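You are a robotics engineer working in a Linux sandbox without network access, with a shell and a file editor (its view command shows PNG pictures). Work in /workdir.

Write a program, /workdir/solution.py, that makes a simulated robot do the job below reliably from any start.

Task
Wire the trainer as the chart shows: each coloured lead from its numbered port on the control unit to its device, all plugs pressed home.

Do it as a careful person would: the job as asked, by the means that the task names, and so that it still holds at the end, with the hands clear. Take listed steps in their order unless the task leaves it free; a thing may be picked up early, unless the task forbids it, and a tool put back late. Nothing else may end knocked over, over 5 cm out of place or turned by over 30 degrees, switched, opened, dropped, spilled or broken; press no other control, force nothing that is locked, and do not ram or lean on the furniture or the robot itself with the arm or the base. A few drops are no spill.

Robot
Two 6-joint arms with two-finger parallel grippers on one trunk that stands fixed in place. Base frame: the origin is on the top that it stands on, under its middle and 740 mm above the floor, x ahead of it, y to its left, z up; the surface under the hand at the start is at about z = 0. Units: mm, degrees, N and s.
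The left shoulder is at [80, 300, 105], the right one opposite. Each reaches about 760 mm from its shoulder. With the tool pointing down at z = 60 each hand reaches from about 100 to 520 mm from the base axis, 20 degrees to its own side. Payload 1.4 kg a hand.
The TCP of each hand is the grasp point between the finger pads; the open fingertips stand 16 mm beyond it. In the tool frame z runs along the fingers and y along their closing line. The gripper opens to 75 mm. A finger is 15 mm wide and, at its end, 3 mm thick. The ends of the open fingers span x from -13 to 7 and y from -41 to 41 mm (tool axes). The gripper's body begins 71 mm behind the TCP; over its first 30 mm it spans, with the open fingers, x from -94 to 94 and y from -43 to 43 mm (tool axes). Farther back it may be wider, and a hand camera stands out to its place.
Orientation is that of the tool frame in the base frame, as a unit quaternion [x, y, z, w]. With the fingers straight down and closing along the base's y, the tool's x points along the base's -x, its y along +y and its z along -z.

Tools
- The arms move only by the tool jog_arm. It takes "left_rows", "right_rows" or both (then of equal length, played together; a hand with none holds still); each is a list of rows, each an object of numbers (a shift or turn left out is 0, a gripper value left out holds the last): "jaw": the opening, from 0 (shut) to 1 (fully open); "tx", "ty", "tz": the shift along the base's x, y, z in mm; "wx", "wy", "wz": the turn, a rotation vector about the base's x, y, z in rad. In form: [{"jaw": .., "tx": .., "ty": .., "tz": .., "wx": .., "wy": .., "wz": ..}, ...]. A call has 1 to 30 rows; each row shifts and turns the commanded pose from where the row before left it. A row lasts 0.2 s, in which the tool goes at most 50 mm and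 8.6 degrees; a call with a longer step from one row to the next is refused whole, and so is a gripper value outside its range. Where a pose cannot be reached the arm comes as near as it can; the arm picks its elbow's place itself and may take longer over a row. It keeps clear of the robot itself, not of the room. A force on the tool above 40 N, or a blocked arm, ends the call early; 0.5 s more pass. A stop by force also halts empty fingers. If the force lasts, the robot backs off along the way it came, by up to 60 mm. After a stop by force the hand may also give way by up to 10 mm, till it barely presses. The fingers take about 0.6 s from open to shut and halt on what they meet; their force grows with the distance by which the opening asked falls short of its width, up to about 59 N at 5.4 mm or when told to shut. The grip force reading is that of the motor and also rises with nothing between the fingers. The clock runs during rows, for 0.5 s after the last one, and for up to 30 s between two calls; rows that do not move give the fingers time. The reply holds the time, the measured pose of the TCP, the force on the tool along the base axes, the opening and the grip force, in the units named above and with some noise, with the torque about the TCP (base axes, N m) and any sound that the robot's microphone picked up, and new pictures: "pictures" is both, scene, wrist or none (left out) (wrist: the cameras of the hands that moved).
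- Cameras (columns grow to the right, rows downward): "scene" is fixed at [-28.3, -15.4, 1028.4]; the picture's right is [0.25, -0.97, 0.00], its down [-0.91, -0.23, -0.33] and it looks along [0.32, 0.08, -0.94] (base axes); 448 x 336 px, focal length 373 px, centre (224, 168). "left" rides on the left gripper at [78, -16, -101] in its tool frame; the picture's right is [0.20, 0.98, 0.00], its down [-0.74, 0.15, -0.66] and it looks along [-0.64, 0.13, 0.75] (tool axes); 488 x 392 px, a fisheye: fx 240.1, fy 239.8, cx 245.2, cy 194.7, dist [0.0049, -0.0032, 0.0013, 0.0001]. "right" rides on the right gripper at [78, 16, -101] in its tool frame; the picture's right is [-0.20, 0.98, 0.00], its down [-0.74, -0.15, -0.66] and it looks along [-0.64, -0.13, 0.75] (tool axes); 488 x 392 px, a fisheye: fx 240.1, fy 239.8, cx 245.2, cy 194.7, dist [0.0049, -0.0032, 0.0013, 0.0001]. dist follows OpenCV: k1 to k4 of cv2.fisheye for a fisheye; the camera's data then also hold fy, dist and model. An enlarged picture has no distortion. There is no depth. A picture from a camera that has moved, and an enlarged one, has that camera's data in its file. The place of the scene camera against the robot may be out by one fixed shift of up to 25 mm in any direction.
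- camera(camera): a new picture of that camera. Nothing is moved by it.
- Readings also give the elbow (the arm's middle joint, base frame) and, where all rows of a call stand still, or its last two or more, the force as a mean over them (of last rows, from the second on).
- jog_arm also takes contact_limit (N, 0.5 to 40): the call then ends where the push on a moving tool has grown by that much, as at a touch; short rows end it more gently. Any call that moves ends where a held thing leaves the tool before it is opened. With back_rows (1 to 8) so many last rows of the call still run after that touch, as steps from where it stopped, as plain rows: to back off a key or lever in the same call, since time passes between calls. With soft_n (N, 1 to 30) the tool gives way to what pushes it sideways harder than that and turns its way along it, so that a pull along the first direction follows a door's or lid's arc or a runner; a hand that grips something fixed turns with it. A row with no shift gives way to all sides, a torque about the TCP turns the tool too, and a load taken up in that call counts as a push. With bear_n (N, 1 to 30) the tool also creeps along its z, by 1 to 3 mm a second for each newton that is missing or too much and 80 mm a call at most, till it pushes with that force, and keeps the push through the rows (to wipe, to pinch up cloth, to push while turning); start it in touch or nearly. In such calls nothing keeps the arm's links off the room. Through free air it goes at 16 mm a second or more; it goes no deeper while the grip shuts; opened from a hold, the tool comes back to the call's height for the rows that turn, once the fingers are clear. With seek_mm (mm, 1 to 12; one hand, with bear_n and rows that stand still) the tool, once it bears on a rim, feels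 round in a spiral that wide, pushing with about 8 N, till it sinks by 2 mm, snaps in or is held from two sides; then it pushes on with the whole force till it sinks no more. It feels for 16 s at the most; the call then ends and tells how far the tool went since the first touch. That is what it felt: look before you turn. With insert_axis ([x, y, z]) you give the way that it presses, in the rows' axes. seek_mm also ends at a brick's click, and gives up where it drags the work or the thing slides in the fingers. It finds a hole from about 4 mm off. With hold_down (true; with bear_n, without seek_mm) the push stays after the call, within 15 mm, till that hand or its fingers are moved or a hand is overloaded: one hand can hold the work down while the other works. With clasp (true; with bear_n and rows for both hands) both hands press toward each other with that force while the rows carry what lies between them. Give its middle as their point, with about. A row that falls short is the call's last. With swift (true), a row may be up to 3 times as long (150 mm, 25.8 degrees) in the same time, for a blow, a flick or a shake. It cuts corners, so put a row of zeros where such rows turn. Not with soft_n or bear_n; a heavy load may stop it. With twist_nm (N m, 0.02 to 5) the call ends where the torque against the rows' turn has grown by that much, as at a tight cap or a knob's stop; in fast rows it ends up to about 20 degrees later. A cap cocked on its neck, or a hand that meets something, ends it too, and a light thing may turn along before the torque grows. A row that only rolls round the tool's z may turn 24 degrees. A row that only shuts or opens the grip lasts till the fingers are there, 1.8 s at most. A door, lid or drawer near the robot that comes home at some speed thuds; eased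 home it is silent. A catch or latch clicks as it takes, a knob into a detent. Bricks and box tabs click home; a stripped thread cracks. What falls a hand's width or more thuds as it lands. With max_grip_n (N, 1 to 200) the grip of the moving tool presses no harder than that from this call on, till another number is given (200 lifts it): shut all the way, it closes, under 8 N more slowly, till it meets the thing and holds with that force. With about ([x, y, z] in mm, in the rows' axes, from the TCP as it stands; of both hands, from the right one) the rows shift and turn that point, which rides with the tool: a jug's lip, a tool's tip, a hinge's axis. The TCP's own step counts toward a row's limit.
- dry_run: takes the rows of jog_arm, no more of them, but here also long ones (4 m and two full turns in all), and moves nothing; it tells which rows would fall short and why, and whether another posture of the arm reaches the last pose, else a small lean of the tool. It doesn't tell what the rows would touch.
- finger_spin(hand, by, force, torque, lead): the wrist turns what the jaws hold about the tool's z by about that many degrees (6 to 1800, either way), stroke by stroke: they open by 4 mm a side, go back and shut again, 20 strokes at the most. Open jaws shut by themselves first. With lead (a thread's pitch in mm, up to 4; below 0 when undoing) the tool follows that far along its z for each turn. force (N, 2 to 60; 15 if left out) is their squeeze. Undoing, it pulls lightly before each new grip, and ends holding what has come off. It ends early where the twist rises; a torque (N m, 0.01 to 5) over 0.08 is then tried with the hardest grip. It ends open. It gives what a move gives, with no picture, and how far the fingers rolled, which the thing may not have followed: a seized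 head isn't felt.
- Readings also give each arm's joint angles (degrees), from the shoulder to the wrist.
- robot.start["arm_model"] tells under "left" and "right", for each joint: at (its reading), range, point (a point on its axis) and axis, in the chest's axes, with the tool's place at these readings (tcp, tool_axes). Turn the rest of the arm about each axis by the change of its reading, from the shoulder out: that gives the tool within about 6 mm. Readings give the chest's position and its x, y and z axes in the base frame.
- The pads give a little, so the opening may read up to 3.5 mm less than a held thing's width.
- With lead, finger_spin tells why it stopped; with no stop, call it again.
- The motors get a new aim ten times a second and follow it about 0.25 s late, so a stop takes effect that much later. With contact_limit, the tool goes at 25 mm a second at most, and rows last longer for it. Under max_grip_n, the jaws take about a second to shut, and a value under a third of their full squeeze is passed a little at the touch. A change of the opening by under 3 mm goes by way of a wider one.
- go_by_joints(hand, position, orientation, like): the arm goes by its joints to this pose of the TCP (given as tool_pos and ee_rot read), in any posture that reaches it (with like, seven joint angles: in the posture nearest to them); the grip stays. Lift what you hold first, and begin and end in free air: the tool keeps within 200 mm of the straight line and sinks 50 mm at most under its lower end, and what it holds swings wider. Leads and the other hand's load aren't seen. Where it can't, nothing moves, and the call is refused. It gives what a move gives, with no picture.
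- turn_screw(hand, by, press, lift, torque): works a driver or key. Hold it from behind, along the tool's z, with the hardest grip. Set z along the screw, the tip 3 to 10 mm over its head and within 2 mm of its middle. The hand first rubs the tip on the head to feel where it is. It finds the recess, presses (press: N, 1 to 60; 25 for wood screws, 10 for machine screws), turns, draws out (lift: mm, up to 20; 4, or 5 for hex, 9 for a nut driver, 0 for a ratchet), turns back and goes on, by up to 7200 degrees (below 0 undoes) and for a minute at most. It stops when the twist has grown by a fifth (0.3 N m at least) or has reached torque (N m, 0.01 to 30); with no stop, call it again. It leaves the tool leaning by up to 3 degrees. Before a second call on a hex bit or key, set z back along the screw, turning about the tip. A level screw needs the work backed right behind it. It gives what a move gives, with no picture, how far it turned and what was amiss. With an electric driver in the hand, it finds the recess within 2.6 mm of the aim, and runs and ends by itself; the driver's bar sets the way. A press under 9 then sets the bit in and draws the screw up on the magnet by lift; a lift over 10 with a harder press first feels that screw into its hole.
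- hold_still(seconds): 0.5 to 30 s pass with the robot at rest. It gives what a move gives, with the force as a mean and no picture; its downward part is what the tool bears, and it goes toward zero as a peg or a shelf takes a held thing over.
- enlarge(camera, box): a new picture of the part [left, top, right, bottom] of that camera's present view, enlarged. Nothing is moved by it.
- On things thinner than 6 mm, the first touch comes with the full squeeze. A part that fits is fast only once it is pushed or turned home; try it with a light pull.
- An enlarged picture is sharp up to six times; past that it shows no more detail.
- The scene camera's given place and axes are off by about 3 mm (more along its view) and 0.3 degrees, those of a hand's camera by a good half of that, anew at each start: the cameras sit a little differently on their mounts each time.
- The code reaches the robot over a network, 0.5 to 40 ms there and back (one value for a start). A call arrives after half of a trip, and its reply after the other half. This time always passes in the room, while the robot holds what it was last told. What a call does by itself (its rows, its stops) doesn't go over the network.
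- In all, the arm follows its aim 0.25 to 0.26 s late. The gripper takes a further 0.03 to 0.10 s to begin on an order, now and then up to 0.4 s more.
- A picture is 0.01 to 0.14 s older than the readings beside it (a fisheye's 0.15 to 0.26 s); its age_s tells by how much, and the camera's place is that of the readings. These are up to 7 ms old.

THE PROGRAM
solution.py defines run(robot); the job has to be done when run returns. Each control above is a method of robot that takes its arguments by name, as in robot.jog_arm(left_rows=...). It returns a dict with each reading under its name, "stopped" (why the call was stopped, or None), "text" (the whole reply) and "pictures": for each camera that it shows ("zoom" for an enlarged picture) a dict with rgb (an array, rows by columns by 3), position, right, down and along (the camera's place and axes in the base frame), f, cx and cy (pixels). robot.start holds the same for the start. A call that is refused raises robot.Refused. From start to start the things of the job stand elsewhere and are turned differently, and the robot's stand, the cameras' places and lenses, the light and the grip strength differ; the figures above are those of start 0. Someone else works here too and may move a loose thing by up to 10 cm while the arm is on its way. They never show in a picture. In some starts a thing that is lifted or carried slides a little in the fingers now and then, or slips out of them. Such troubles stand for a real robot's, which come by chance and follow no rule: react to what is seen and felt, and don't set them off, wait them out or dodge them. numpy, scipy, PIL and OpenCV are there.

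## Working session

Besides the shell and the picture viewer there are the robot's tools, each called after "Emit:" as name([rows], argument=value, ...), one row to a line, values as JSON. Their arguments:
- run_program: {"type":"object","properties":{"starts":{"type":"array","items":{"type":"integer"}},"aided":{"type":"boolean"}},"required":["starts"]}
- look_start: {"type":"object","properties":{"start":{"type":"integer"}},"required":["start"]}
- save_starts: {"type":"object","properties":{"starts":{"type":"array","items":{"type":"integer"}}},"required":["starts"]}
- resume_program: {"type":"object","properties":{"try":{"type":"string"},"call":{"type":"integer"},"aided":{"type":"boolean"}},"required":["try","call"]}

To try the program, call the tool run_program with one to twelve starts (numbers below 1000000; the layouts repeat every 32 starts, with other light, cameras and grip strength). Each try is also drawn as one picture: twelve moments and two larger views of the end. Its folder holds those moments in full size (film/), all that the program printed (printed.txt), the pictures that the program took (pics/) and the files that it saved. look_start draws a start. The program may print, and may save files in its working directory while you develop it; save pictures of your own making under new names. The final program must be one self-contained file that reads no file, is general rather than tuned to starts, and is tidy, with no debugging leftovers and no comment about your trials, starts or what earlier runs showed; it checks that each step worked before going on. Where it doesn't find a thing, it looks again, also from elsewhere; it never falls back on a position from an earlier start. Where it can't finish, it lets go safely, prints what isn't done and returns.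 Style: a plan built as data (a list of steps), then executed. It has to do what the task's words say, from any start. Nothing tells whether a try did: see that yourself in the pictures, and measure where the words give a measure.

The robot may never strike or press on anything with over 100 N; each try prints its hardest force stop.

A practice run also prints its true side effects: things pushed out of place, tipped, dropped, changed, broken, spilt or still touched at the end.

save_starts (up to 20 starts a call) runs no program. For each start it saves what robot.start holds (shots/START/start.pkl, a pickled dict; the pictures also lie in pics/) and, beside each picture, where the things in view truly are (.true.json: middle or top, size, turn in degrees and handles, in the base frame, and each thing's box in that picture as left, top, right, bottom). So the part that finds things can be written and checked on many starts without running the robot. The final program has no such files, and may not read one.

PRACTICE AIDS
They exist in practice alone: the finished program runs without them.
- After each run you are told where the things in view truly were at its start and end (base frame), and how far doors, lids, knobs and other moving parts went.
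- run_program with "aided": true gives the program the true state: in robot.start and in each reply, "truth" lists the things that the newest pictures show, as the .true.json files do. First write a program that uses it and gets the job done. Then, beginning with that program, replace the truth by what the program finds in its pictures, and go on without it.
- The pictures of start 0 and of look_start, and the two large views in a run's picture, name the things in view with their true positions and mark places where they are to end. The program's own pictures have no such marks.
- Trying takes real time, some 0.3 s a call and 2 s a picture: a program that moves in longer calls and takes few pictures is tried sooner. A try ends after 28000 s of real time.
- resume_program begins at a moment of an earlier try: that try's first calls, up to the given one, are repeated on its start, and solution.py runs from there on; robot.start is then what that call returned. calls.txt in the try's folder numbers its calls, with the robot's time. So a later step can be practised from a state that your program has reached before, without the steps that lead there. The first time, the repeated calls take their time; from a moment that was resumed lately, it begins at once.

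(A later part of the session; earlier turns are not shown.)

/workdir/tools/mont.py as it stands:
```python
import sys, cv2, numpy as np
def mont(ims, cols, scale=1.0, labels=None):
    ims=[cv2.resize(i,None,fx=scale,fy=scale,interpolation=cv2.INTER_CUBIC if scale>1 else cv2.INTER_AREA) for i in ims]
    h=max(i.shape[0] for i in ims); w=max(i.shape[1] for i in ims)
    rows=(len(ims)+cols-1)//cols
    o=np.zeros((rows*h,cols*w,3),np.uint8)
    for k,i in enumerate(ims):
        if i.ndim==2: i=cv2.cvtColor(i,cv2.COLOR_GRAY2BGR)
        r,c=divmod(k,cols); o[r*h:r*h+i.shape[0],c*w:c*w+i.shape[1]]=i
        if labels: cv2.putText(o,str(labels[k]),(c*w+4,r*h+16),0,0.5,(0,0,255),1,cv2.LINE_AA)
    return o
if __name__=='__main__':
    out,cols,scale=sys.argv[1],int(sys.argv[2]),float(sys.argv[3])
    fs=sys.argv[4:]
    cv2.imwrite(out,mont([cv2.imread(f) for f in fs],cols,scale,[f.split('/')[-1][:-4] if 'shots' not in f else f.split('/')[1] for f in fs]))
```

```bash
cd /workdir; head -22 runs/005_start0/printed.txt; ls runs/005_start0/pics/*.png | head -50 | xargs -n1 basename | tr '\n' ' '; python3 tools/mont.py view/a.png 4 1 $(ls runs/005_start0/pics/*zoom.png | sed -n 7,22p)
```

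```text
left 230 (array([ 0. , -0.1,  6.1]), array([-0.4, -0.4, -0.5]))
left 140 (array([-1.8,  1.6, -1.9]), array([-0.5, -0. , -0.7]))
left 50 (array([-2. ,  2.1,  1. ]), array([-0.6, -0. , -0.6]))
right -230 (array([ 0.9, -0.4,  5.3]), array([ 0. , -0.4,  0.5]))
right -140 (array([-3.2, -0.6, -2.3]), array([ 0.2, -0.2,  0.6]))
right -50 (array([-3.1, -0.9, -1.2]), array([0.2, 0.1, 0.6]))
arrive (array([-8. ,  3.5, -1.3]), array([ 0.3,  1.3, -1.2]))
 wait (array([-7.4,  4.1, -0.8]), array([ 0.2,  1. , -0.8]))
 wait (array([-7.3,  4. , -0.8]), array([ 0.2,  1. , -0.8]))
 wait (array([-7.2,  3.9, -0.7]), array([ 0.2,  1. , -0.8]))
 wait (array([-7.1,  3.8, -0.6]), array([ 0.2,  1. , -0.8]))
0 1 [393.3, 103.6, 59.6] (array([-7.7,  3.6, -0.4]), array([ 0.3,  0.9, -0.7])) [-0.7, 1.3, -0.3]
0 1 [395.5, 102.2, 60.8] (array([-6.5,  2.2,  0.8]), array([ 0.1,  0.7, -0.8])) [-1.4, 1.4, -0.5]
0 1 [395.6, 102.6, 59.9] (array([-7.4,  2.6, -0.1]), array([ 0.2,  0.8, -0.7])) [-1.7, 1.2, 0.1]
0 1 [396.7, 103.1, 60.2] (array([-7.3,  3.1,  0.2]), array([ 0.2,  0.8, -0.7])) [-1.9, 0.3, 0.1]
0 -1 [396.6, 102.6, 60.4] (array([-6.4,  2.6,  0.4]), array([ 0.1,  0.7, -0.7])) [-1.1, 1.2, -0.5]
0 -1 [396.6, 102.3, 60.3] (array([-5.4,  2.3,  0.3]), array([ 0.1,  0.7, -0.7])) [-1.5, 1.2, -0.6]
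0 -1 [396.4, 101.7, 60.5] (array([-4.6,  1.7,  0.5]), array([ 0.1,  0.7, -0.7])) [-0.5, 0.1, -0.2]
0 -1 [396.3, 101.4, 60.5] (array([-3.7,  1.4,  0.5]), array([ 0.1,  0.7, -0.7])) [-0.1, 0.1, 0.5]
0 3 [396.9, 102.2, 60.4] (array([-6.1,  2.2,  0.4]), array([ 0.1,  0.7, -0.7])) [-1.9, 1.1, -0.7]
0 -3 [396.5, 101.5, 60.7] (array([-3.5,  1.5,  0.7]), array([ 0.1,  0.7, -0.8])) [-0.7, -0.3, 0.9]
1 1 [396.6, 101.5, 60.7] (array([-3.4,  0.5,  0.7]), array([ 0.1,  0.7, -0.8])) [-1.3, 0.3, -0.2]
000_left.png 000_right.png 000_scene.png 001_scene.png 002_zoom.png 003_zoom.png 004_zoom.png 005_zoom.png 006_zoom.png 007_zoom.png 008_left.png 009_zoom.png 010_zoom.png 011_zoom.png 012_zoom.png 013_left.png 015_zoom.png 016_zoom.png 017_zoom.png 018_zoom.png 019_left.png 020_zoom.png 021_zoom.png 022_zoom.png 023_zoom.png 026_right.png 027_zoom.png 028_zoom.png 029_zoom.png 030_zoom.png 031_right.png 033_zoom.png 034_zoom.png 035_zoom.png 036_zoom.png 037_right.png 038_zoom.png 039_zoom.png 040_zoom.png 041_zoom.png 044_left.png 050_left.png 051_left.png 052_left.png 053_left.png 055_left.png 056_left.png 057_left.png 058_left.png 060_left.png 
```

View /workdir/view/a.png

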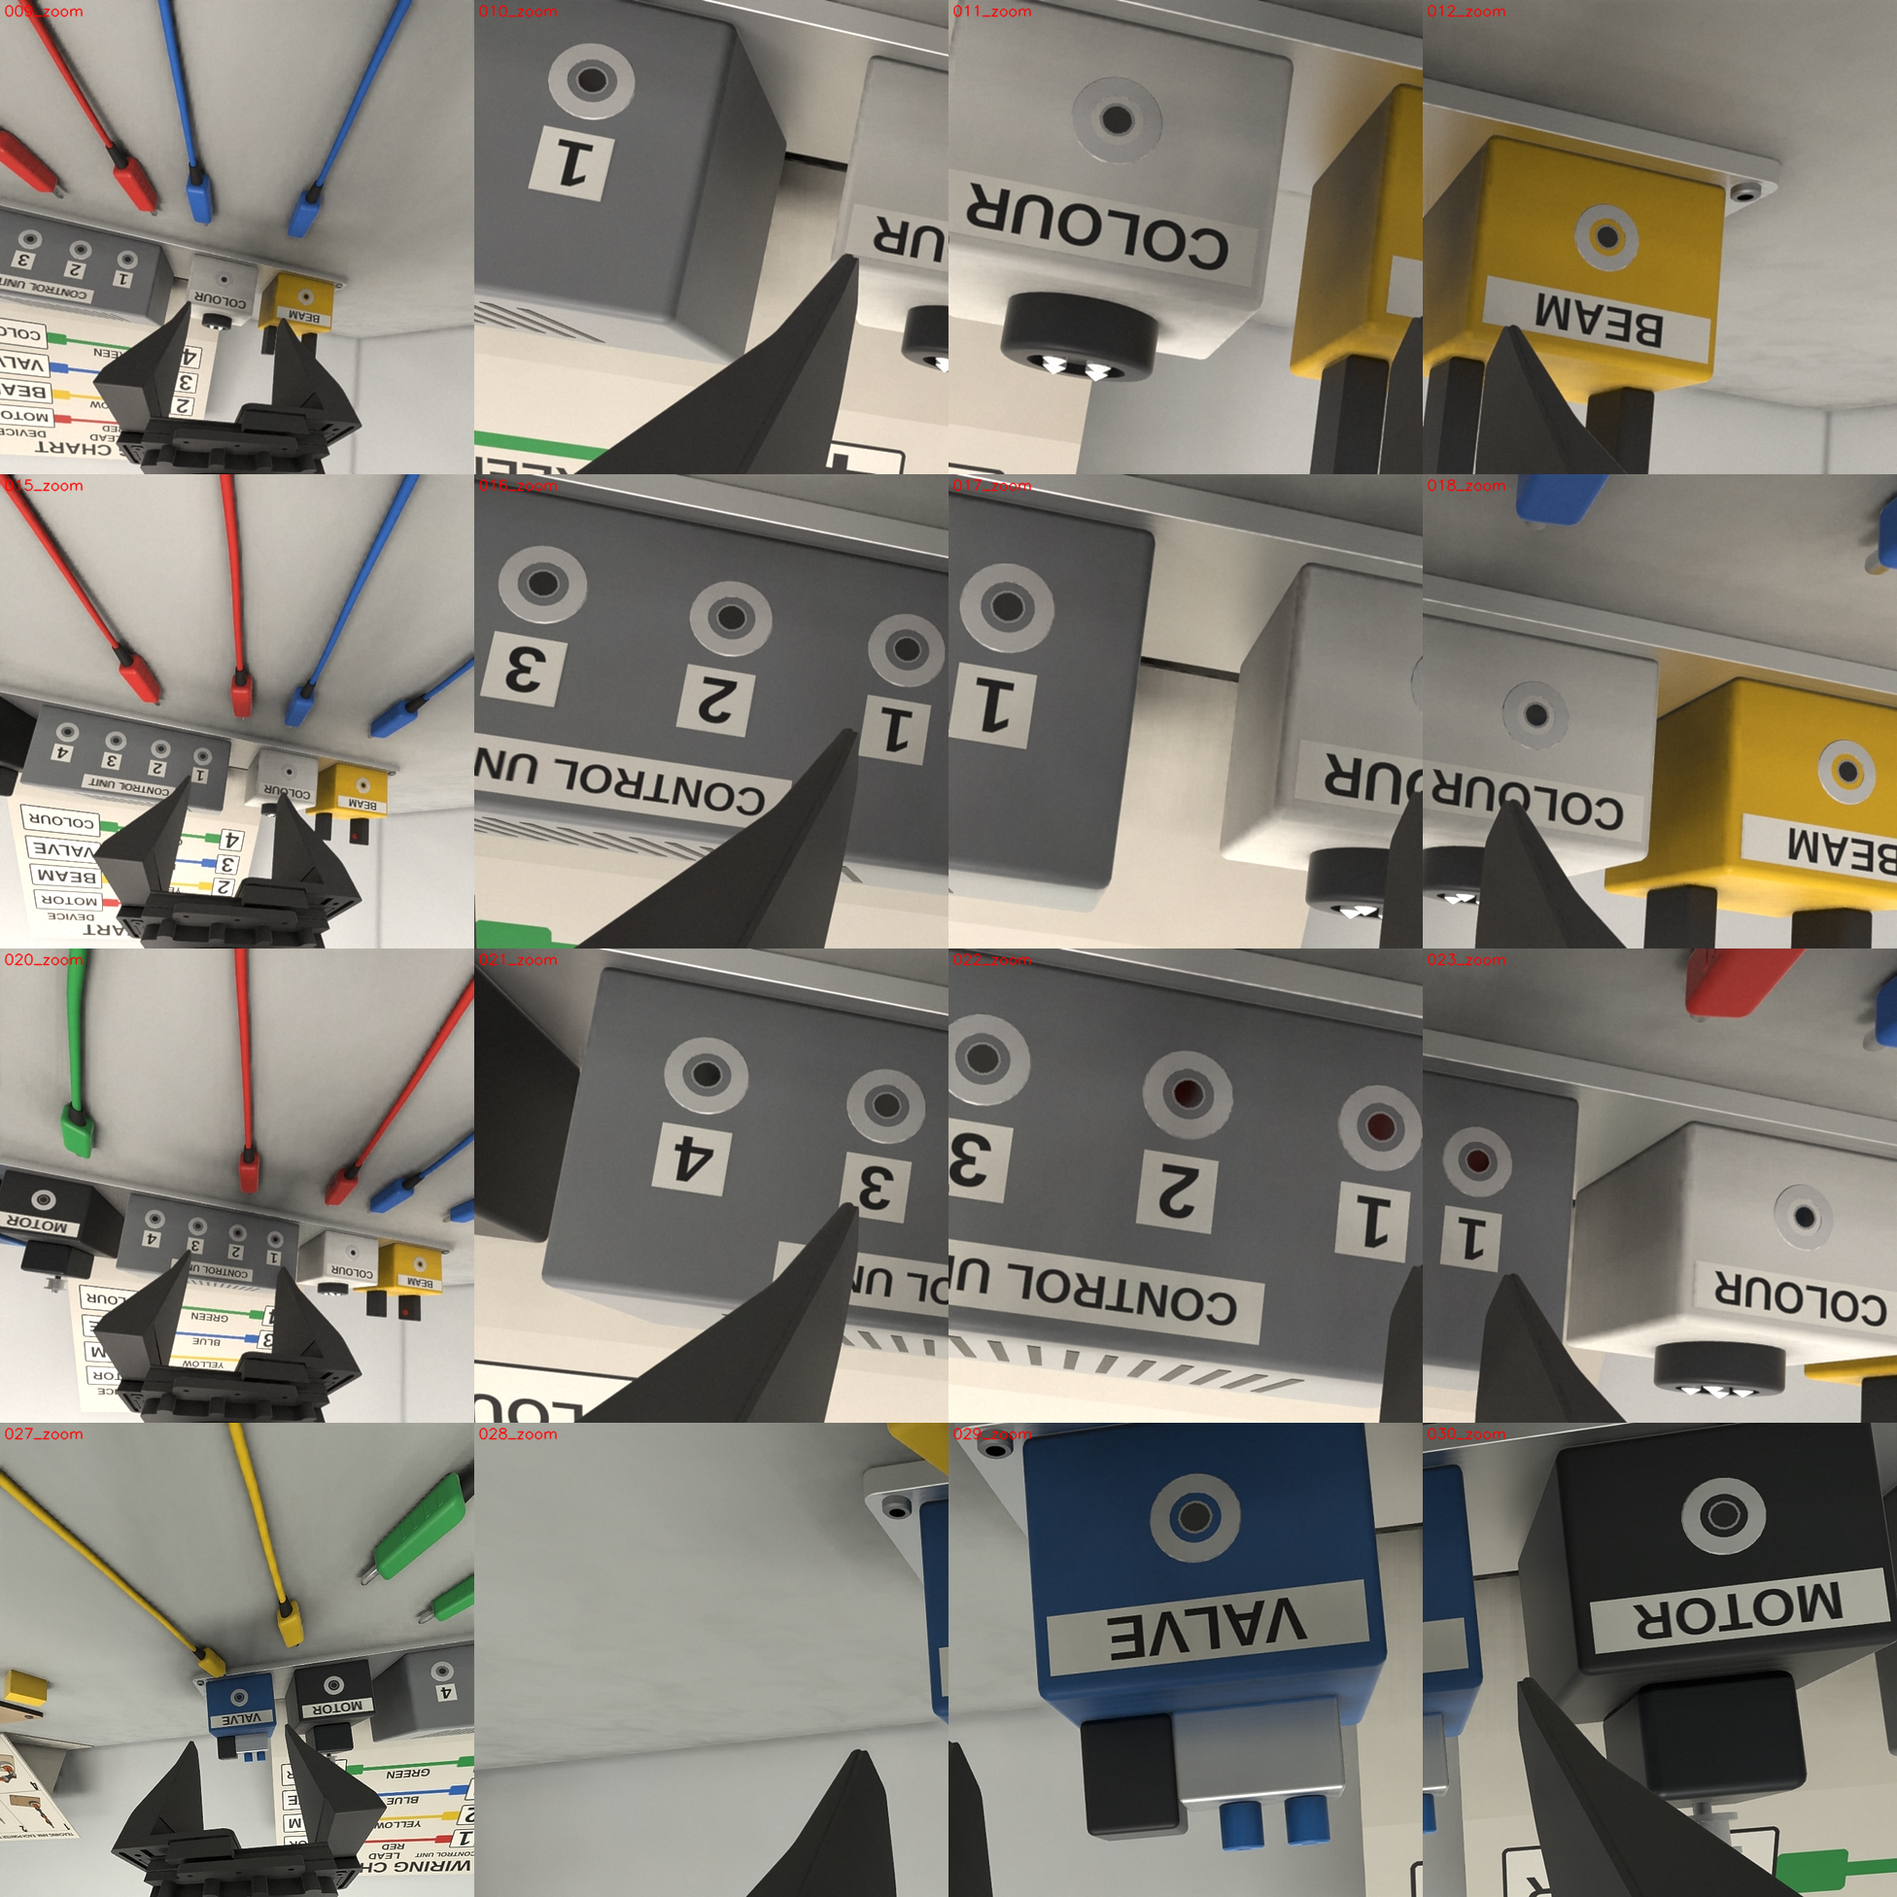

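```bash
cd /workdir; cat > tools/kin.py <<'EOF'
import numpy as np
from scipy.spatial.transform import Rotation as Rot
J=[0,1,3,4,5,6]
def rv(v): return Rot.from_rotvec(v).as_matrix()
class Kin:
    def __init__(s,start,h):
        m=start['arm_model'][h]; c=np.array(start['chest position'])
        s.at=np.radians(m['at'])[J]; s.pt=np.array(m['point'])[J]+c; ax=np.array(m['axis'])[J]; s.ax=ax/np.linalg.norm(ax,axis=1)[:,None]
        s.p=np.array(m['tcp'])+c; s.R=Rot.from_matrix(np.array(m['tool_axes']).T).as_matrix(); s.range=np.radians(m['range'])[J]
    def fk(s,q,jac=False):
        R=np.eye(3); t=np.zeros(3); pts=[];axs=[]
        for i in range(6):
            pts.append(R@s.pt[i]+t); axs.append(R@s.ax[i])
            Q=rv(s.ax[i]*(q[i]-s.at[i])); t=t+R@(s.pt[i]-Q@s.pt[i]); R=R@Q
        p=R@s.p+t
        if jac:
            axs=np.array(axs); return p,R@s.R,np.r_[np.cross(axs,p-np.array(pts)).T,axs.T]
        return p,R@s.R
    def ik(s,p,R,q):
        q=np.array(q,float)
        for _ in range(30):
            a,B,Jm=s.fk(q,True); e=np.r_[p-a,Rot.from_matrix(R@B.T).as_rotvec()]
            W=np.array([1,1,1,200,200,200.]); A=Jm*W[:,None]
            dq=np.linalg.solve(A.T@A+1*np.eye(6),A.T@(e*W)); q+=dq*min(1,.4/max(1e-9,abs(dq).max()))
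            if abs(dq).max()<1e-7: break
        return q
EOF
python3 - <<'EOF'
import sys; sys.path.insert(0,'tools')
from kin import *; import pickle
np.set_printoptions(precision=2,suppress=True,linewidth=200)
log=pickle.load(open('runs/005_start0/log.pkl','rb')); st=log[0][2]
K={h:Kin(st,h) for h in('left','right')}
cmd={h:[np.array(st[h+'_tool_pos']),Rot.from_quat(st[h+'_ee_rot']).as_matrix()] for h in K}
X=[];Y=[]
for tag,kw,r in log:
    for h in K:
        for row in kw.get(h+'_rows',[]):
            cmd[h][0]=cmd[h][0]+[row.get(k,0) for k in('tx','ty','tz')]; cmd[h][1]=rv([row.get(k,0) for k in('wx','wy','wz')])@cmd[h][1]
    h='left'
    if h+'_tool_pos' in r:
        q=np.radians(r[h+'_joint angles'])[J]; p,R,Jm=K[h].fk(q,True)
        Rm=Rot.from_quat(r[h+'_ee_rot']).as_matrix()
        qm=K[h].ik(np.array(r[h+'_tool_pos']),Rm,q); qc=K[h].ik(*cmd[h],q)
        tau=Jm.T@np.r_[np.array(r[h+'_wrist_force'])/1000,r[h+'_moment']]
        print(p-r[h+'_tool_pos'],'q',np.degrees(qm),'dq',np.degrees(qc-qm),'tau',tau)
        X.append(qc-qm);Y.append(tau)
X=np.array(X)[1:];Y=np.array(Y)[1:]
for i in range(6): print(i,np.polyfit(X[:,i],Y[:,i],1),np.corrcoef(X[:,i],Y[:,i])[0,1])
EOF
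```

```text
[0.09 0.24 0.26] q [ 0.55 25.36 76.09 79.13 89.42  0.9 ] dq [0. 0. 0. 0. 0. 0.] tau [-0.09  0.04  0.02 -0.03  0.01  0.01]
[ 0.09 -0.14  0.1 ] q [ -7.47 -17.41 120.23  48.19  86.62  -6.47] dq [-0.14 -0.66  0.7  -0.82 -0.41 -0.12] tau [ 0.04 -0.06 -0.26 -0.16 -0.05  0.08]
[-0.31  0.03  0.19] q [ 16.34 -17.04 131.21  21.5  100.91  11.52] dq [ 0.33  0.71  0.66 -0.8   0.8   0.44] tau [ 0.01 -0.24 -0.14  0.03  0.01 -0.04]
[-0.41 -0.32  0.13] q [ 33.97  -7.28 124.52  22.7  112.56  25.16] dq [ 0.43  0.83 -1.28  1.    1.    0.68] tau [-0.33  0.22  0.32  0.13  0.1  -0.05]
[-0.08 -0.21 -0.16] q [ 46.66   6.12 109.68  29.12 120.27  36.52] dq [ 0.28  1.21 -1.27  0.84  0.84  0.6 ] tau [-0.22  0.33  0.94  0.59  0.06 -0.08]
[-0.03  0.16  0.38] q [ -7.29 -18.06 121.94  46.96  86.86  -6.11] dq [-0.32 -0.01 -1.01  0.42 -0.65 -0.48] tau [ 0.11  0.01  0.04 -0.01 -0.08  0.04]
[-0.33  0.06  0.42] q [ -7.32 -18.09 121.91  46.91  86.83  -6.12] dq [-0.29  0.02 -0.98  0.46 -0.63 -0.47] tau [-0.03  0.14  0.4   0.23  0.04  0.02]
[-0.2   0.02  0.2 ] q [ -7.27 -18.13 121.79  46.96  86.84  -6.07] dq [-0.34  0.06 -0.86  0.41 -0.64 -0.52] tau [ 0.2   0.14  0.23  0.1  -0.11  0.01]
[-0.4  -0.08 -0.2 ] q [ -7.29 -18.08 121.66  47.04  86.84  -6.09] dq [-0.32  0.01 -0.73  0.34 -0.63 -0.5 ] tau [ 0.16  0.21  0.31  0.05 -0.08  0.02]
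[-0.2  -0.33  0.08] q [ -7.35 -18.02 121.56  47.09  86.8   -6.15] dq [-0.26 -0.05 -0.63  0.28 -0.6  -0.44] tau [ 0.07  0.04  0.2   0.12 -0.04 -0.02]
[ 0.01  0.33 -0.12] q [ 34.05  12.65 107.2   35.59 105.34  29.4 ] dq [ 0.08  0.92 -1.1  -0.79  0.96  1.02] tau [ 0.09  0.12  0.56  0.44 -0.02 -0.06]
[ 0.29 -0.13  0.02] q [ 33.98  12.5  107.34  35.42 105.53  29.73] dq [ 0.15  1.07 -1.23 -0.62  0.76  0.69] tau [-0.05  0.04  0.39  0.32  0.02 -0.08]
[ 0.19 -0.03  0.02] q [ 33.98  12.53 107.3   35.43 105.53  29.73] dq [ 0.15  1.04 -1.2  -0.63  0.76  0.69] tau [-0.02  0.23  0.64  0.42 -0.01 -0.05]
[-0.26 -0.58 -0.08] q [ 33.98  12.55 107.25  35.46 105.53  29.74] dq [ 0.14  1.02 -1.14 -0.66  0.76  0.68] tau [-0.24  0.19  0.65  0.45  0.11 -0.04]
[ 0.08 -0.78  0.36] q [ 33.99  12.58 107.19  35.49 105.54  29.74] dq [ 0.14  0.99 -1.09 -0.69  0.76  0.68] tau [-0.46  0.14  0.5   0.35  0.16 -0.05]
[0.02 0.08 0.16] q [ 34.06  12.64 107.09  35.51 105.72  29.76] dq [-0.02  1.1  -1.2  -0.69  0.54  0.57] tau [-0.28  0.17  0.49  0.32  0.12 -0.08]
[-0.12  0.09  0.38] q [ 34.02  12.84 106.64  35.4  105.63  29.69] dq [-0.07  1.06 -0.96 -0.57  0.58  0.56] tau [-0.19  0.34  0.81  0.55  0.06 -0.08]
[-0.    0.36 -0.01] q [ 33.96  13.01 106.6   35.46 105.66  29.78] dq [-0.11  1.06 -1.12 -0.61  0.52  0.39] tau [-0.04  0.07  0.61  0.5  -0.02 -0.06]
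[ 0.39 -0.32  0.25] q [ 33.8   13.12 106.4   35.51 105.59  29.62] dq [-0.03  1.13 -1.14 -0.64  0.55  0.46] tau [ 0.3   0.03  0.48  0.39 -0.16 -0.02]
[ 0.15 -0.41  0.05] q [ 33.86  13.01 106.54  35.32 105.59  29.66] dq [-0.    1.07 -1.06 -0.47  0.59  0.5 ] tau [-0.18  0.28  0.65  0.43  0.03 -0.05]
[-0.19  0.12  0.03] q [ 33.9   13.05 106.51  35.32 105.61  29.7 ] dq [ 0.04  0.86 -0.82 -0.48  0.61  0.55] tau [-0.07  0.27  0.73  0.45  0.04 -0.09]
[-0.34  0.05 -0.17] q [ 34.    13.08 106.42  35.4  105.65  29.79] dq [ 0.03  0.66 -0.53 -0.58  0.6   0.54] tau [ 0.12  0.15  0.26  0.18 -0.06 -0.06]
[-0.   -0.28  0.41] q [ 34.05  13.1  106.39  35.42 105.67  29.84] dq [ 0.08  0.47 -0.29 -0.62  0.62  0.58] tau [ 0.02 -0.1  -0.03  0.08 -0.   -0.05]
[ 0.28 -0.3   0.59] q [ 33.89  13.11 106.41  35.35 105.6   29.69] dq [-0.03  0.97 -0.94 -0.5   0.57  0.48] tau [ 0.02  0.38  0.9   0.58 -0.06 -0.05]
[0.14 0.21 0.21] q [ 34.01  13.12 106.31  35.48 105.62  29.69] dq [ 0.11  0.45 -0.21 -0.68  0.68  0.72] tau [ 0.26 -0.33 -0.17  0.02 -0.1   0.01]
[0.04 0.21 0.21] q [ 34.    13.14 106.29  35.48 105.61  29.69] dq [-0.01  0.31 -0.03 -0.75  0.62  0.61] tau [ 0.2   0.16  0.47  0.34 -0.11 -0.05]
[0.09 0.17 0.11] q [ 33.89  13.08 106.35  35.44 105.6   29.69] dq [-0.03  0.24  0.07 -0.78  0.57  0.48] tau [ 0.01 -0.07 -0.3  -0.19 -0.03  0.02]
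[ 0.03 -0.25  0.33] q [ 33.9   13.12 106.35  35.38 105.79  29.77] dq [-0.18  0.08  0.23 -0.79  0.33  0.27] tau [-0.25  0.02 -0.05 -0.03  0.11 -0.03]
[ 0.21 -0.59  0.34] q [ 33.72  13.06 106.41  35.28 105.64  29.73] dq [-0.13  0.02  0.33 -0.77  0.43  0.19] tau [-0.15 -0.19 -0.15 -0.03  0.06 -0.03]
[ 0.31 -0.29  0.34] q [ 33.77  13.08 106.39  35.28 105.63  29.66] dq [-0.04  0.12  0.19 -0.7   0.49  0.38] tau [ 0.09  0.12  0.19  0.09 -0.07  0.01]
[ 0.17 -0.18  0.54] q [ 33.88  13.14 106.35  35.29 105.68  29.76] dq [-0.02  0.18  0.07 -0.63  0.5   0.4 ] tau [ 0.16  0.12  0.06  0.   -0.07  0.  ]
[ 0.02 -0.35  0.54] q [ 33.92  13.11 106.4   35.21 105.58  29.7 ] dq [ 0.08  0.33 -0.14 -0.48  0.66  0.59] tau [-0.37 -0.13 -0.19 -0.1   0.13 -0.  ]
[ 0.07 -0.23  0.54] q [ 34.05  13.13 106.37  35.25 105.63  29.82] dq [ 0.08  0.44 -0.27 -0.45  0.66  0.6 ] tau [ 0.33  0.05  0.18  0.12 -0.15  0.01]
[ 0.17 -0.38  0.34] q [ 33.85  13.1  106.35  35.32 105.67  29.74] dq [-0.13  0.09  0.23 -0.73  0.45  0.3 ] tau [-0.13 -0.28 -0.31 -0.12  0.06  0.02]
[0.32 0.25 0.74] q [ 34.02  13.15 106.4   35.2  105.62  29.8 ] dq [ 0.1   0.42 -0.3  -0.4   0.67  0.62] tau [-0.23  0.38  0.39  0.15  0.07 -0.02]
[ 0.07 -0.13  0.64] q [ 34.06  13.15 106.38  35.22 105.61  29.72] dq [ 0.07  0.37 -0.44 -0.2   0.68  0.7 ] tau [ 0.09 -0.26 -0.01  0.13 -0.03 -0.  ]
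[ 0.07 -0.03  0.54] q [ 34.1   13.08 106.46  35.1  105.69  29.73] dq [ 0.02  0.37 -0.69  0.14  0.61  0.69] tau [-0.16 -0.04  0.16  0.15  0.04 -0.02]
[-0.36  0.09  0.33] q [ 34.08  13.08 106.44  35.14 105.7   29.82] dq [ 0.05  0.31 -0.82  0.32  0.59  0.59] tau [-0.21  0.02  0.17  0.13  0.07 -0.01]
[-0.03 -0.2   0.67] q [ 34.07  13.09 106.38  35.18 105.7   29.82] dq [ 0.06  0.25 -0.94  0.5   0.6   0.6 ] tau [ 0.12 -0.    0.15  0.13 -0.06 -0.03]
[-0.13 -0.1   0.67] q [ 34.07  13.12 106.35  35.19 105.7   29.82] dq [ 0.05  0.28 -0.73  0.27  0.6   0.6 ] tau [-0.08  0.4   0.59  0.31 -0.02 -0.04]
[-0.23 -0.1   0.67] q [ 34.07  13.13 106.33  35.19 105.69  29.81] dq [ 0.06  0.32 -0.55  0.05  0.6   0.61] tau [ 0.03  0.08  0.3   0.21 -0.02 -0.03]
[ 0.11 -0.13  0.79] q [ 34.09  13.16 106.3   35.21 105.71  29.84] dq [ 0.03  0.35 -0.36 -0.19  0.59  0.58] tau [-0.09  0.05  0.15  0.1   0.07 -0.04]
[0.26 0.06 0.89] q [ 34.02  13.15 106.33  35.16 105.68  29.77] dq [ 0.11  0.42 -0.23 -0.36  0.62  0.65] tau [ 0.09 -0.22  0.03  0.14 -0.04 -0.  ]
[-0.08  0.09  0.07] q [ 33.99  13.08 106.25  35.3  105.66  29.74] dq [ 0.13  0.31 -0.64  0.16  0.63  0.67] tau [-0.18  0.01  0.08  0.07  0.04  0.  ]
[ 0.04 -0.29 -0.26] q [ 34.07  13.11 106.26  35.28 105.69  29.81] dq [ 0.06  0.46 -0.16 -0.48  0.6   0.61] tau [-0.3   0.18  0.15  0.03  0.09 -0.06]
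0 [-20.42  -0.04] -0.3102761629866602
1 [ 9.54 -0.01] 0.38932457767340095
2 [-25.67   0.01] -0.7516697789466178
3 [0.68 0.19] 0.029282393971126836
4 [ 3.04 -0.02] 0.29923653751176255
5 [-2.91 -0.  ] -0.5329135251261339
```

```bash
cd /workdir; cat > tools/cam.py <<'EOF'
import numpy as np, json, cv2
def load(path):
    p=json.load(open(path+'.json')); p['rgb']=cv2.imread(path+'.png')[:,:,::-1].copy(); return p
def axes(p):
    A=np.array([p['right'],p['down'],p['along']],float).T
    u,_,v=np.linalg.svd(A); return u@v
def proj_c(p,X):
    X=np.asarray(X,float)
    if p.get('model')=='fisheye':
        r=np.hypot(X[...,0],X[...,1])+1e-12; t=np.arctan2(r,X[...,2]); k=p['dist']; t2=t*t
        s=t*(1+t2*(k[0]+t2*(k[1]+t2*(k[2]+t2*k[3]))))/r
    else: s=1/X[...,2]
    return np.stack([p['f']*X[...,0]*s+p['cx'],p.get('fy',p['f'])*X[...,1]*s+p['cy']],-1)
def proj(p,X): return proj_c(p,(np.asarray(X,float)-p['position'])@axes(p))
def ray(p,uv):
    uv=np.asarray(uv,float); d=np.stack([(uv[...,0]-p['cx'])/p['f'],(uv[...,1]-p['cy'])/p['f'],np.ones(uv.shape[:-1])],-1)
    return d@axes(p).T
def hit(p,uv,z):
    d=ray(p,uv); return p['position']+d*((z-p['position'][2])/d[...,2])[...,None]
EOF
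python3 - <<'EOF'
import sys; sys.path.insert(0,'tools')
from cam import *
from scipy.optimize import least_squares
from scipy.spatial.transform import Rotation as Rot
np.set_printoptions(precision=2,suppress=True,linewidth=200)
S=[load(f'runs/004_start0/pics/00{i}_zoom') for i in (1,2,3)]
sc={'1':(0,129,272),'2':(0,231,296),'3':(0,336,319),'4':(0,440,343),'M':(1,147,315),'V':(1,408,374),'B':(2,114,252),'C':(2,358,308)}
for k,(i,u,v) in sc.items(): print(k,hit(S[i],np.array([u,v])/1.3,30))
print(hit(S[0],np.array([[65,283],[503,379]])/1.3,6))
# wrist observations (montage px, tile 483)
W={'010':{'1':(603-483,82)},'011':{'C':(1137-966,121)},'012':{'B':(1637-1449,241)},
'016':{'3':(553-483,594-483),'2':(745-483,628-483),'1':(924-483,661-483)},'018':{'C':(1564-1449,728-483),'B':(1882-1449,786-483)},
'021':{'4':(720-483,1094-966),'3':(903-483,1126-966)},'022':{'2':(1210-966,1113-966),'1':(1406-966,1148-966)},'023':{'C':(1838-1449,1239-966)},
'029':{'V':(1217-966,1545-1449)},'030':{'M':(1756-1449,1543-1449)}}
for f,o in W.items():
    p=load(f'runs/005_start0/pics/{f}_zoom')
    for k,uv in o.items():
        i,u,v=sc[k]; d1=ray(S[i],np.array([u,v])/1.3); d2=ray(p,np.array(uv)*488/483)
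        t=np.linalg.lstsq(np.c_[d1,-d2],np.array(p['position'])-S[i]['position'],rcond=None)[0]
        print(f,k,S[i]['position']+d1*t[0],p['position']+d2*t[1])
EOF
```

```text
1 [461.5 110.3  30. ]
2 [461.22  64.48  30.  ]
3 [461.72  17.82  30.  ]
4 [461.66 -28.2   30.  ]
M [ 462.34 -135.2    30.  ]
V [ 462.71 -240.48   30.  ]
B [460.27 322.35  30.  ]
C [460.26 216.97  30.  ]
[[460.94 139.63   6.  ]
 [463.23 -58.98   6.  ]]
010 1 [452.46 107.99  48.42] [450.66 105.62  47.23]
011 C [451.83 212.96  47.23] [451.84 213.04  47.25]
012 B [451.16 316.06  48.61] [450.43 317.57  48.77]
016 3 [450.02  17.03  53.84] [444.32   9.53  50.8 ]
016 2 [450.7   62.76  51.46] [446.81  54.8   48.91]
016 1 [452.43 107.98  48.49] [450.85 100.71  46.8 ]
018 C [453.58 213.79  43.67] [455.16 209.8   43.51]
018 B [454.7  318.51  41.37] [455.94 317.26  41.56]
021 4 [450.4  -27.91  52.94] [443.87 -41.01  49.9 ]
021 3 [452.87  17.22  48.03] [450.02   4.34  46.2 ]
022 2 [454.94  63.46  42.8 ] [455.54  52.12  42.19]
022 1 [457.01 109.15  39.15] [459.46 101.68  39.4 ]
023 C [457.76 215.78  35.12] [459.62 213.84  35.57]
029 V [ 459.56 -239.04   36.4 ] [ 458.97 -228.03   33.62]
030 M [ 451.75 -132.61   51.55] [ 445.57 -123.32   47.4 ]
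```

```bash
cd /workdir; cat > tools/ba0.py <<'EOF'
import sys; sys.path.insert(0,'tools')
from cam import *
from scipy.optimize import least_squares
from scipy.spatial.transform import Rotation as Rot
np.set_printoptions(precision=2,suppress=True,linewidth=200)
# trainer frame: x into the face, y left, z up, origin mid of ports
Y={'1':67.5,'2':22.5,'3':-22.5,'4':-67.5,'C':171.5,'B':274,'M':-171.5,'V':-274}
W={'010':{'1':(603-483,82)},'011':{'C':(1137-966,121)},'012':{'B':(1637-1449,241)},
'016':{'3':(553-483,594-483),'2':(745-483,628-483),'1':(924-483,661-483)},'018':{'C':(1564-1449,728-483),'B':(1882-1449,786-483)},
'021':{'4':(720-483,1094-966),'3':(903-483,1126-966)},'022':{'2':(1210-966,1113-966),'1':(1406-966,1148-966)},'023':{'C':(1838-1449,1239-966)}}
out=[]
for grp in (['010','011','012'],['016','018'],['021','022','023']):
    P={f:load(f'runs/005_start0/pics/{f}_zoom') for f in grp}; p0=P[grp[0]]
    def pose(x): return Rot.from_rotvec(x[3:]).as_matrix()@axes(p0),np.array(p0['position'])-[455,40,35]+x[:3]
    def res(x):
        R,t=pose(x); r=[]
        for f in grp:
            for k,uv in W[f].items(): r+=list(proj_c(P[f],(np.array([0,Y[k],0])-t)@R)-np.array(uv)*488/483)
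        return np.r_[r,x[:3]/10,x[3:]/.03]
    s=least_squares(res,np.zeros(6)); print(s.x[:3],np.degrees(s.x[3:]),s.fun)
    R,t=pose(s.x)
    yy,zz=np.meshgrid(np.arange(330,-130,-.25),np.arange(70,-40,-.25)); X=np.stack([0*yy,yy,zz],-1)
    o=np.zeros(yy.shape+(3,),np.uint8)
    for f in grp:
        uv=proj_c(P[f],(X-t)@R).astype(np.float32); im=cv2.remap(P[f]['rgb'],uv[...,0],uv[...,1],cv2.INTER_LINEAR); m=im.any(-1); o[m]=im[m]
    for z in range(-40,70,10): cv2.line(o,(0,(70-z)*4),(20,(70-z)*4),(255,0,0)); cv2.putText(o,str(z),(22,(70-z)*4+4),0,.4,(255,0,0))
    for y in range(-130,330,10):
        cv2.line(o,((330-y)*4,0),((330-y)*4,10),(255,0,0))
        if y%20==0: cv2.putText(o,str(y),((330-y)*4-10,22),0,.4,(255,0,0))
    out.append(o)
cv2.imwrite('view/a.png',np.vstack(out)[:,:,::-1])
EOF
python3 tools/ba0.py
```

```text
[ 10.5   -3.36 -12.35] [-0.14  0.78  0.59] [ 0.13 -0.31 -0.19  0.54  0.08 -0.38  1.05 -0.34 -1.23 -0.08  0.45  0.34]
[ 12.95   0.97 -12.1 ] [1.28 0.69 0.99] [ 0.43 -0.39 -0.23  0.44 -0.66 -0.06  0.69  0.14 -0.25 -0.15  1.3   0.1  -1.21  0.75  0.4   0.58]
[ 15.57   5.07 -12.2 ] [2.24 0.56 1.07] [ 0.1   0.11  0.03 -0.5  -0.07  0.74 -0.05 -0.63  0.03  0.23  1.56  0.51 -1.22  1.3   0.33  0.62]
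```

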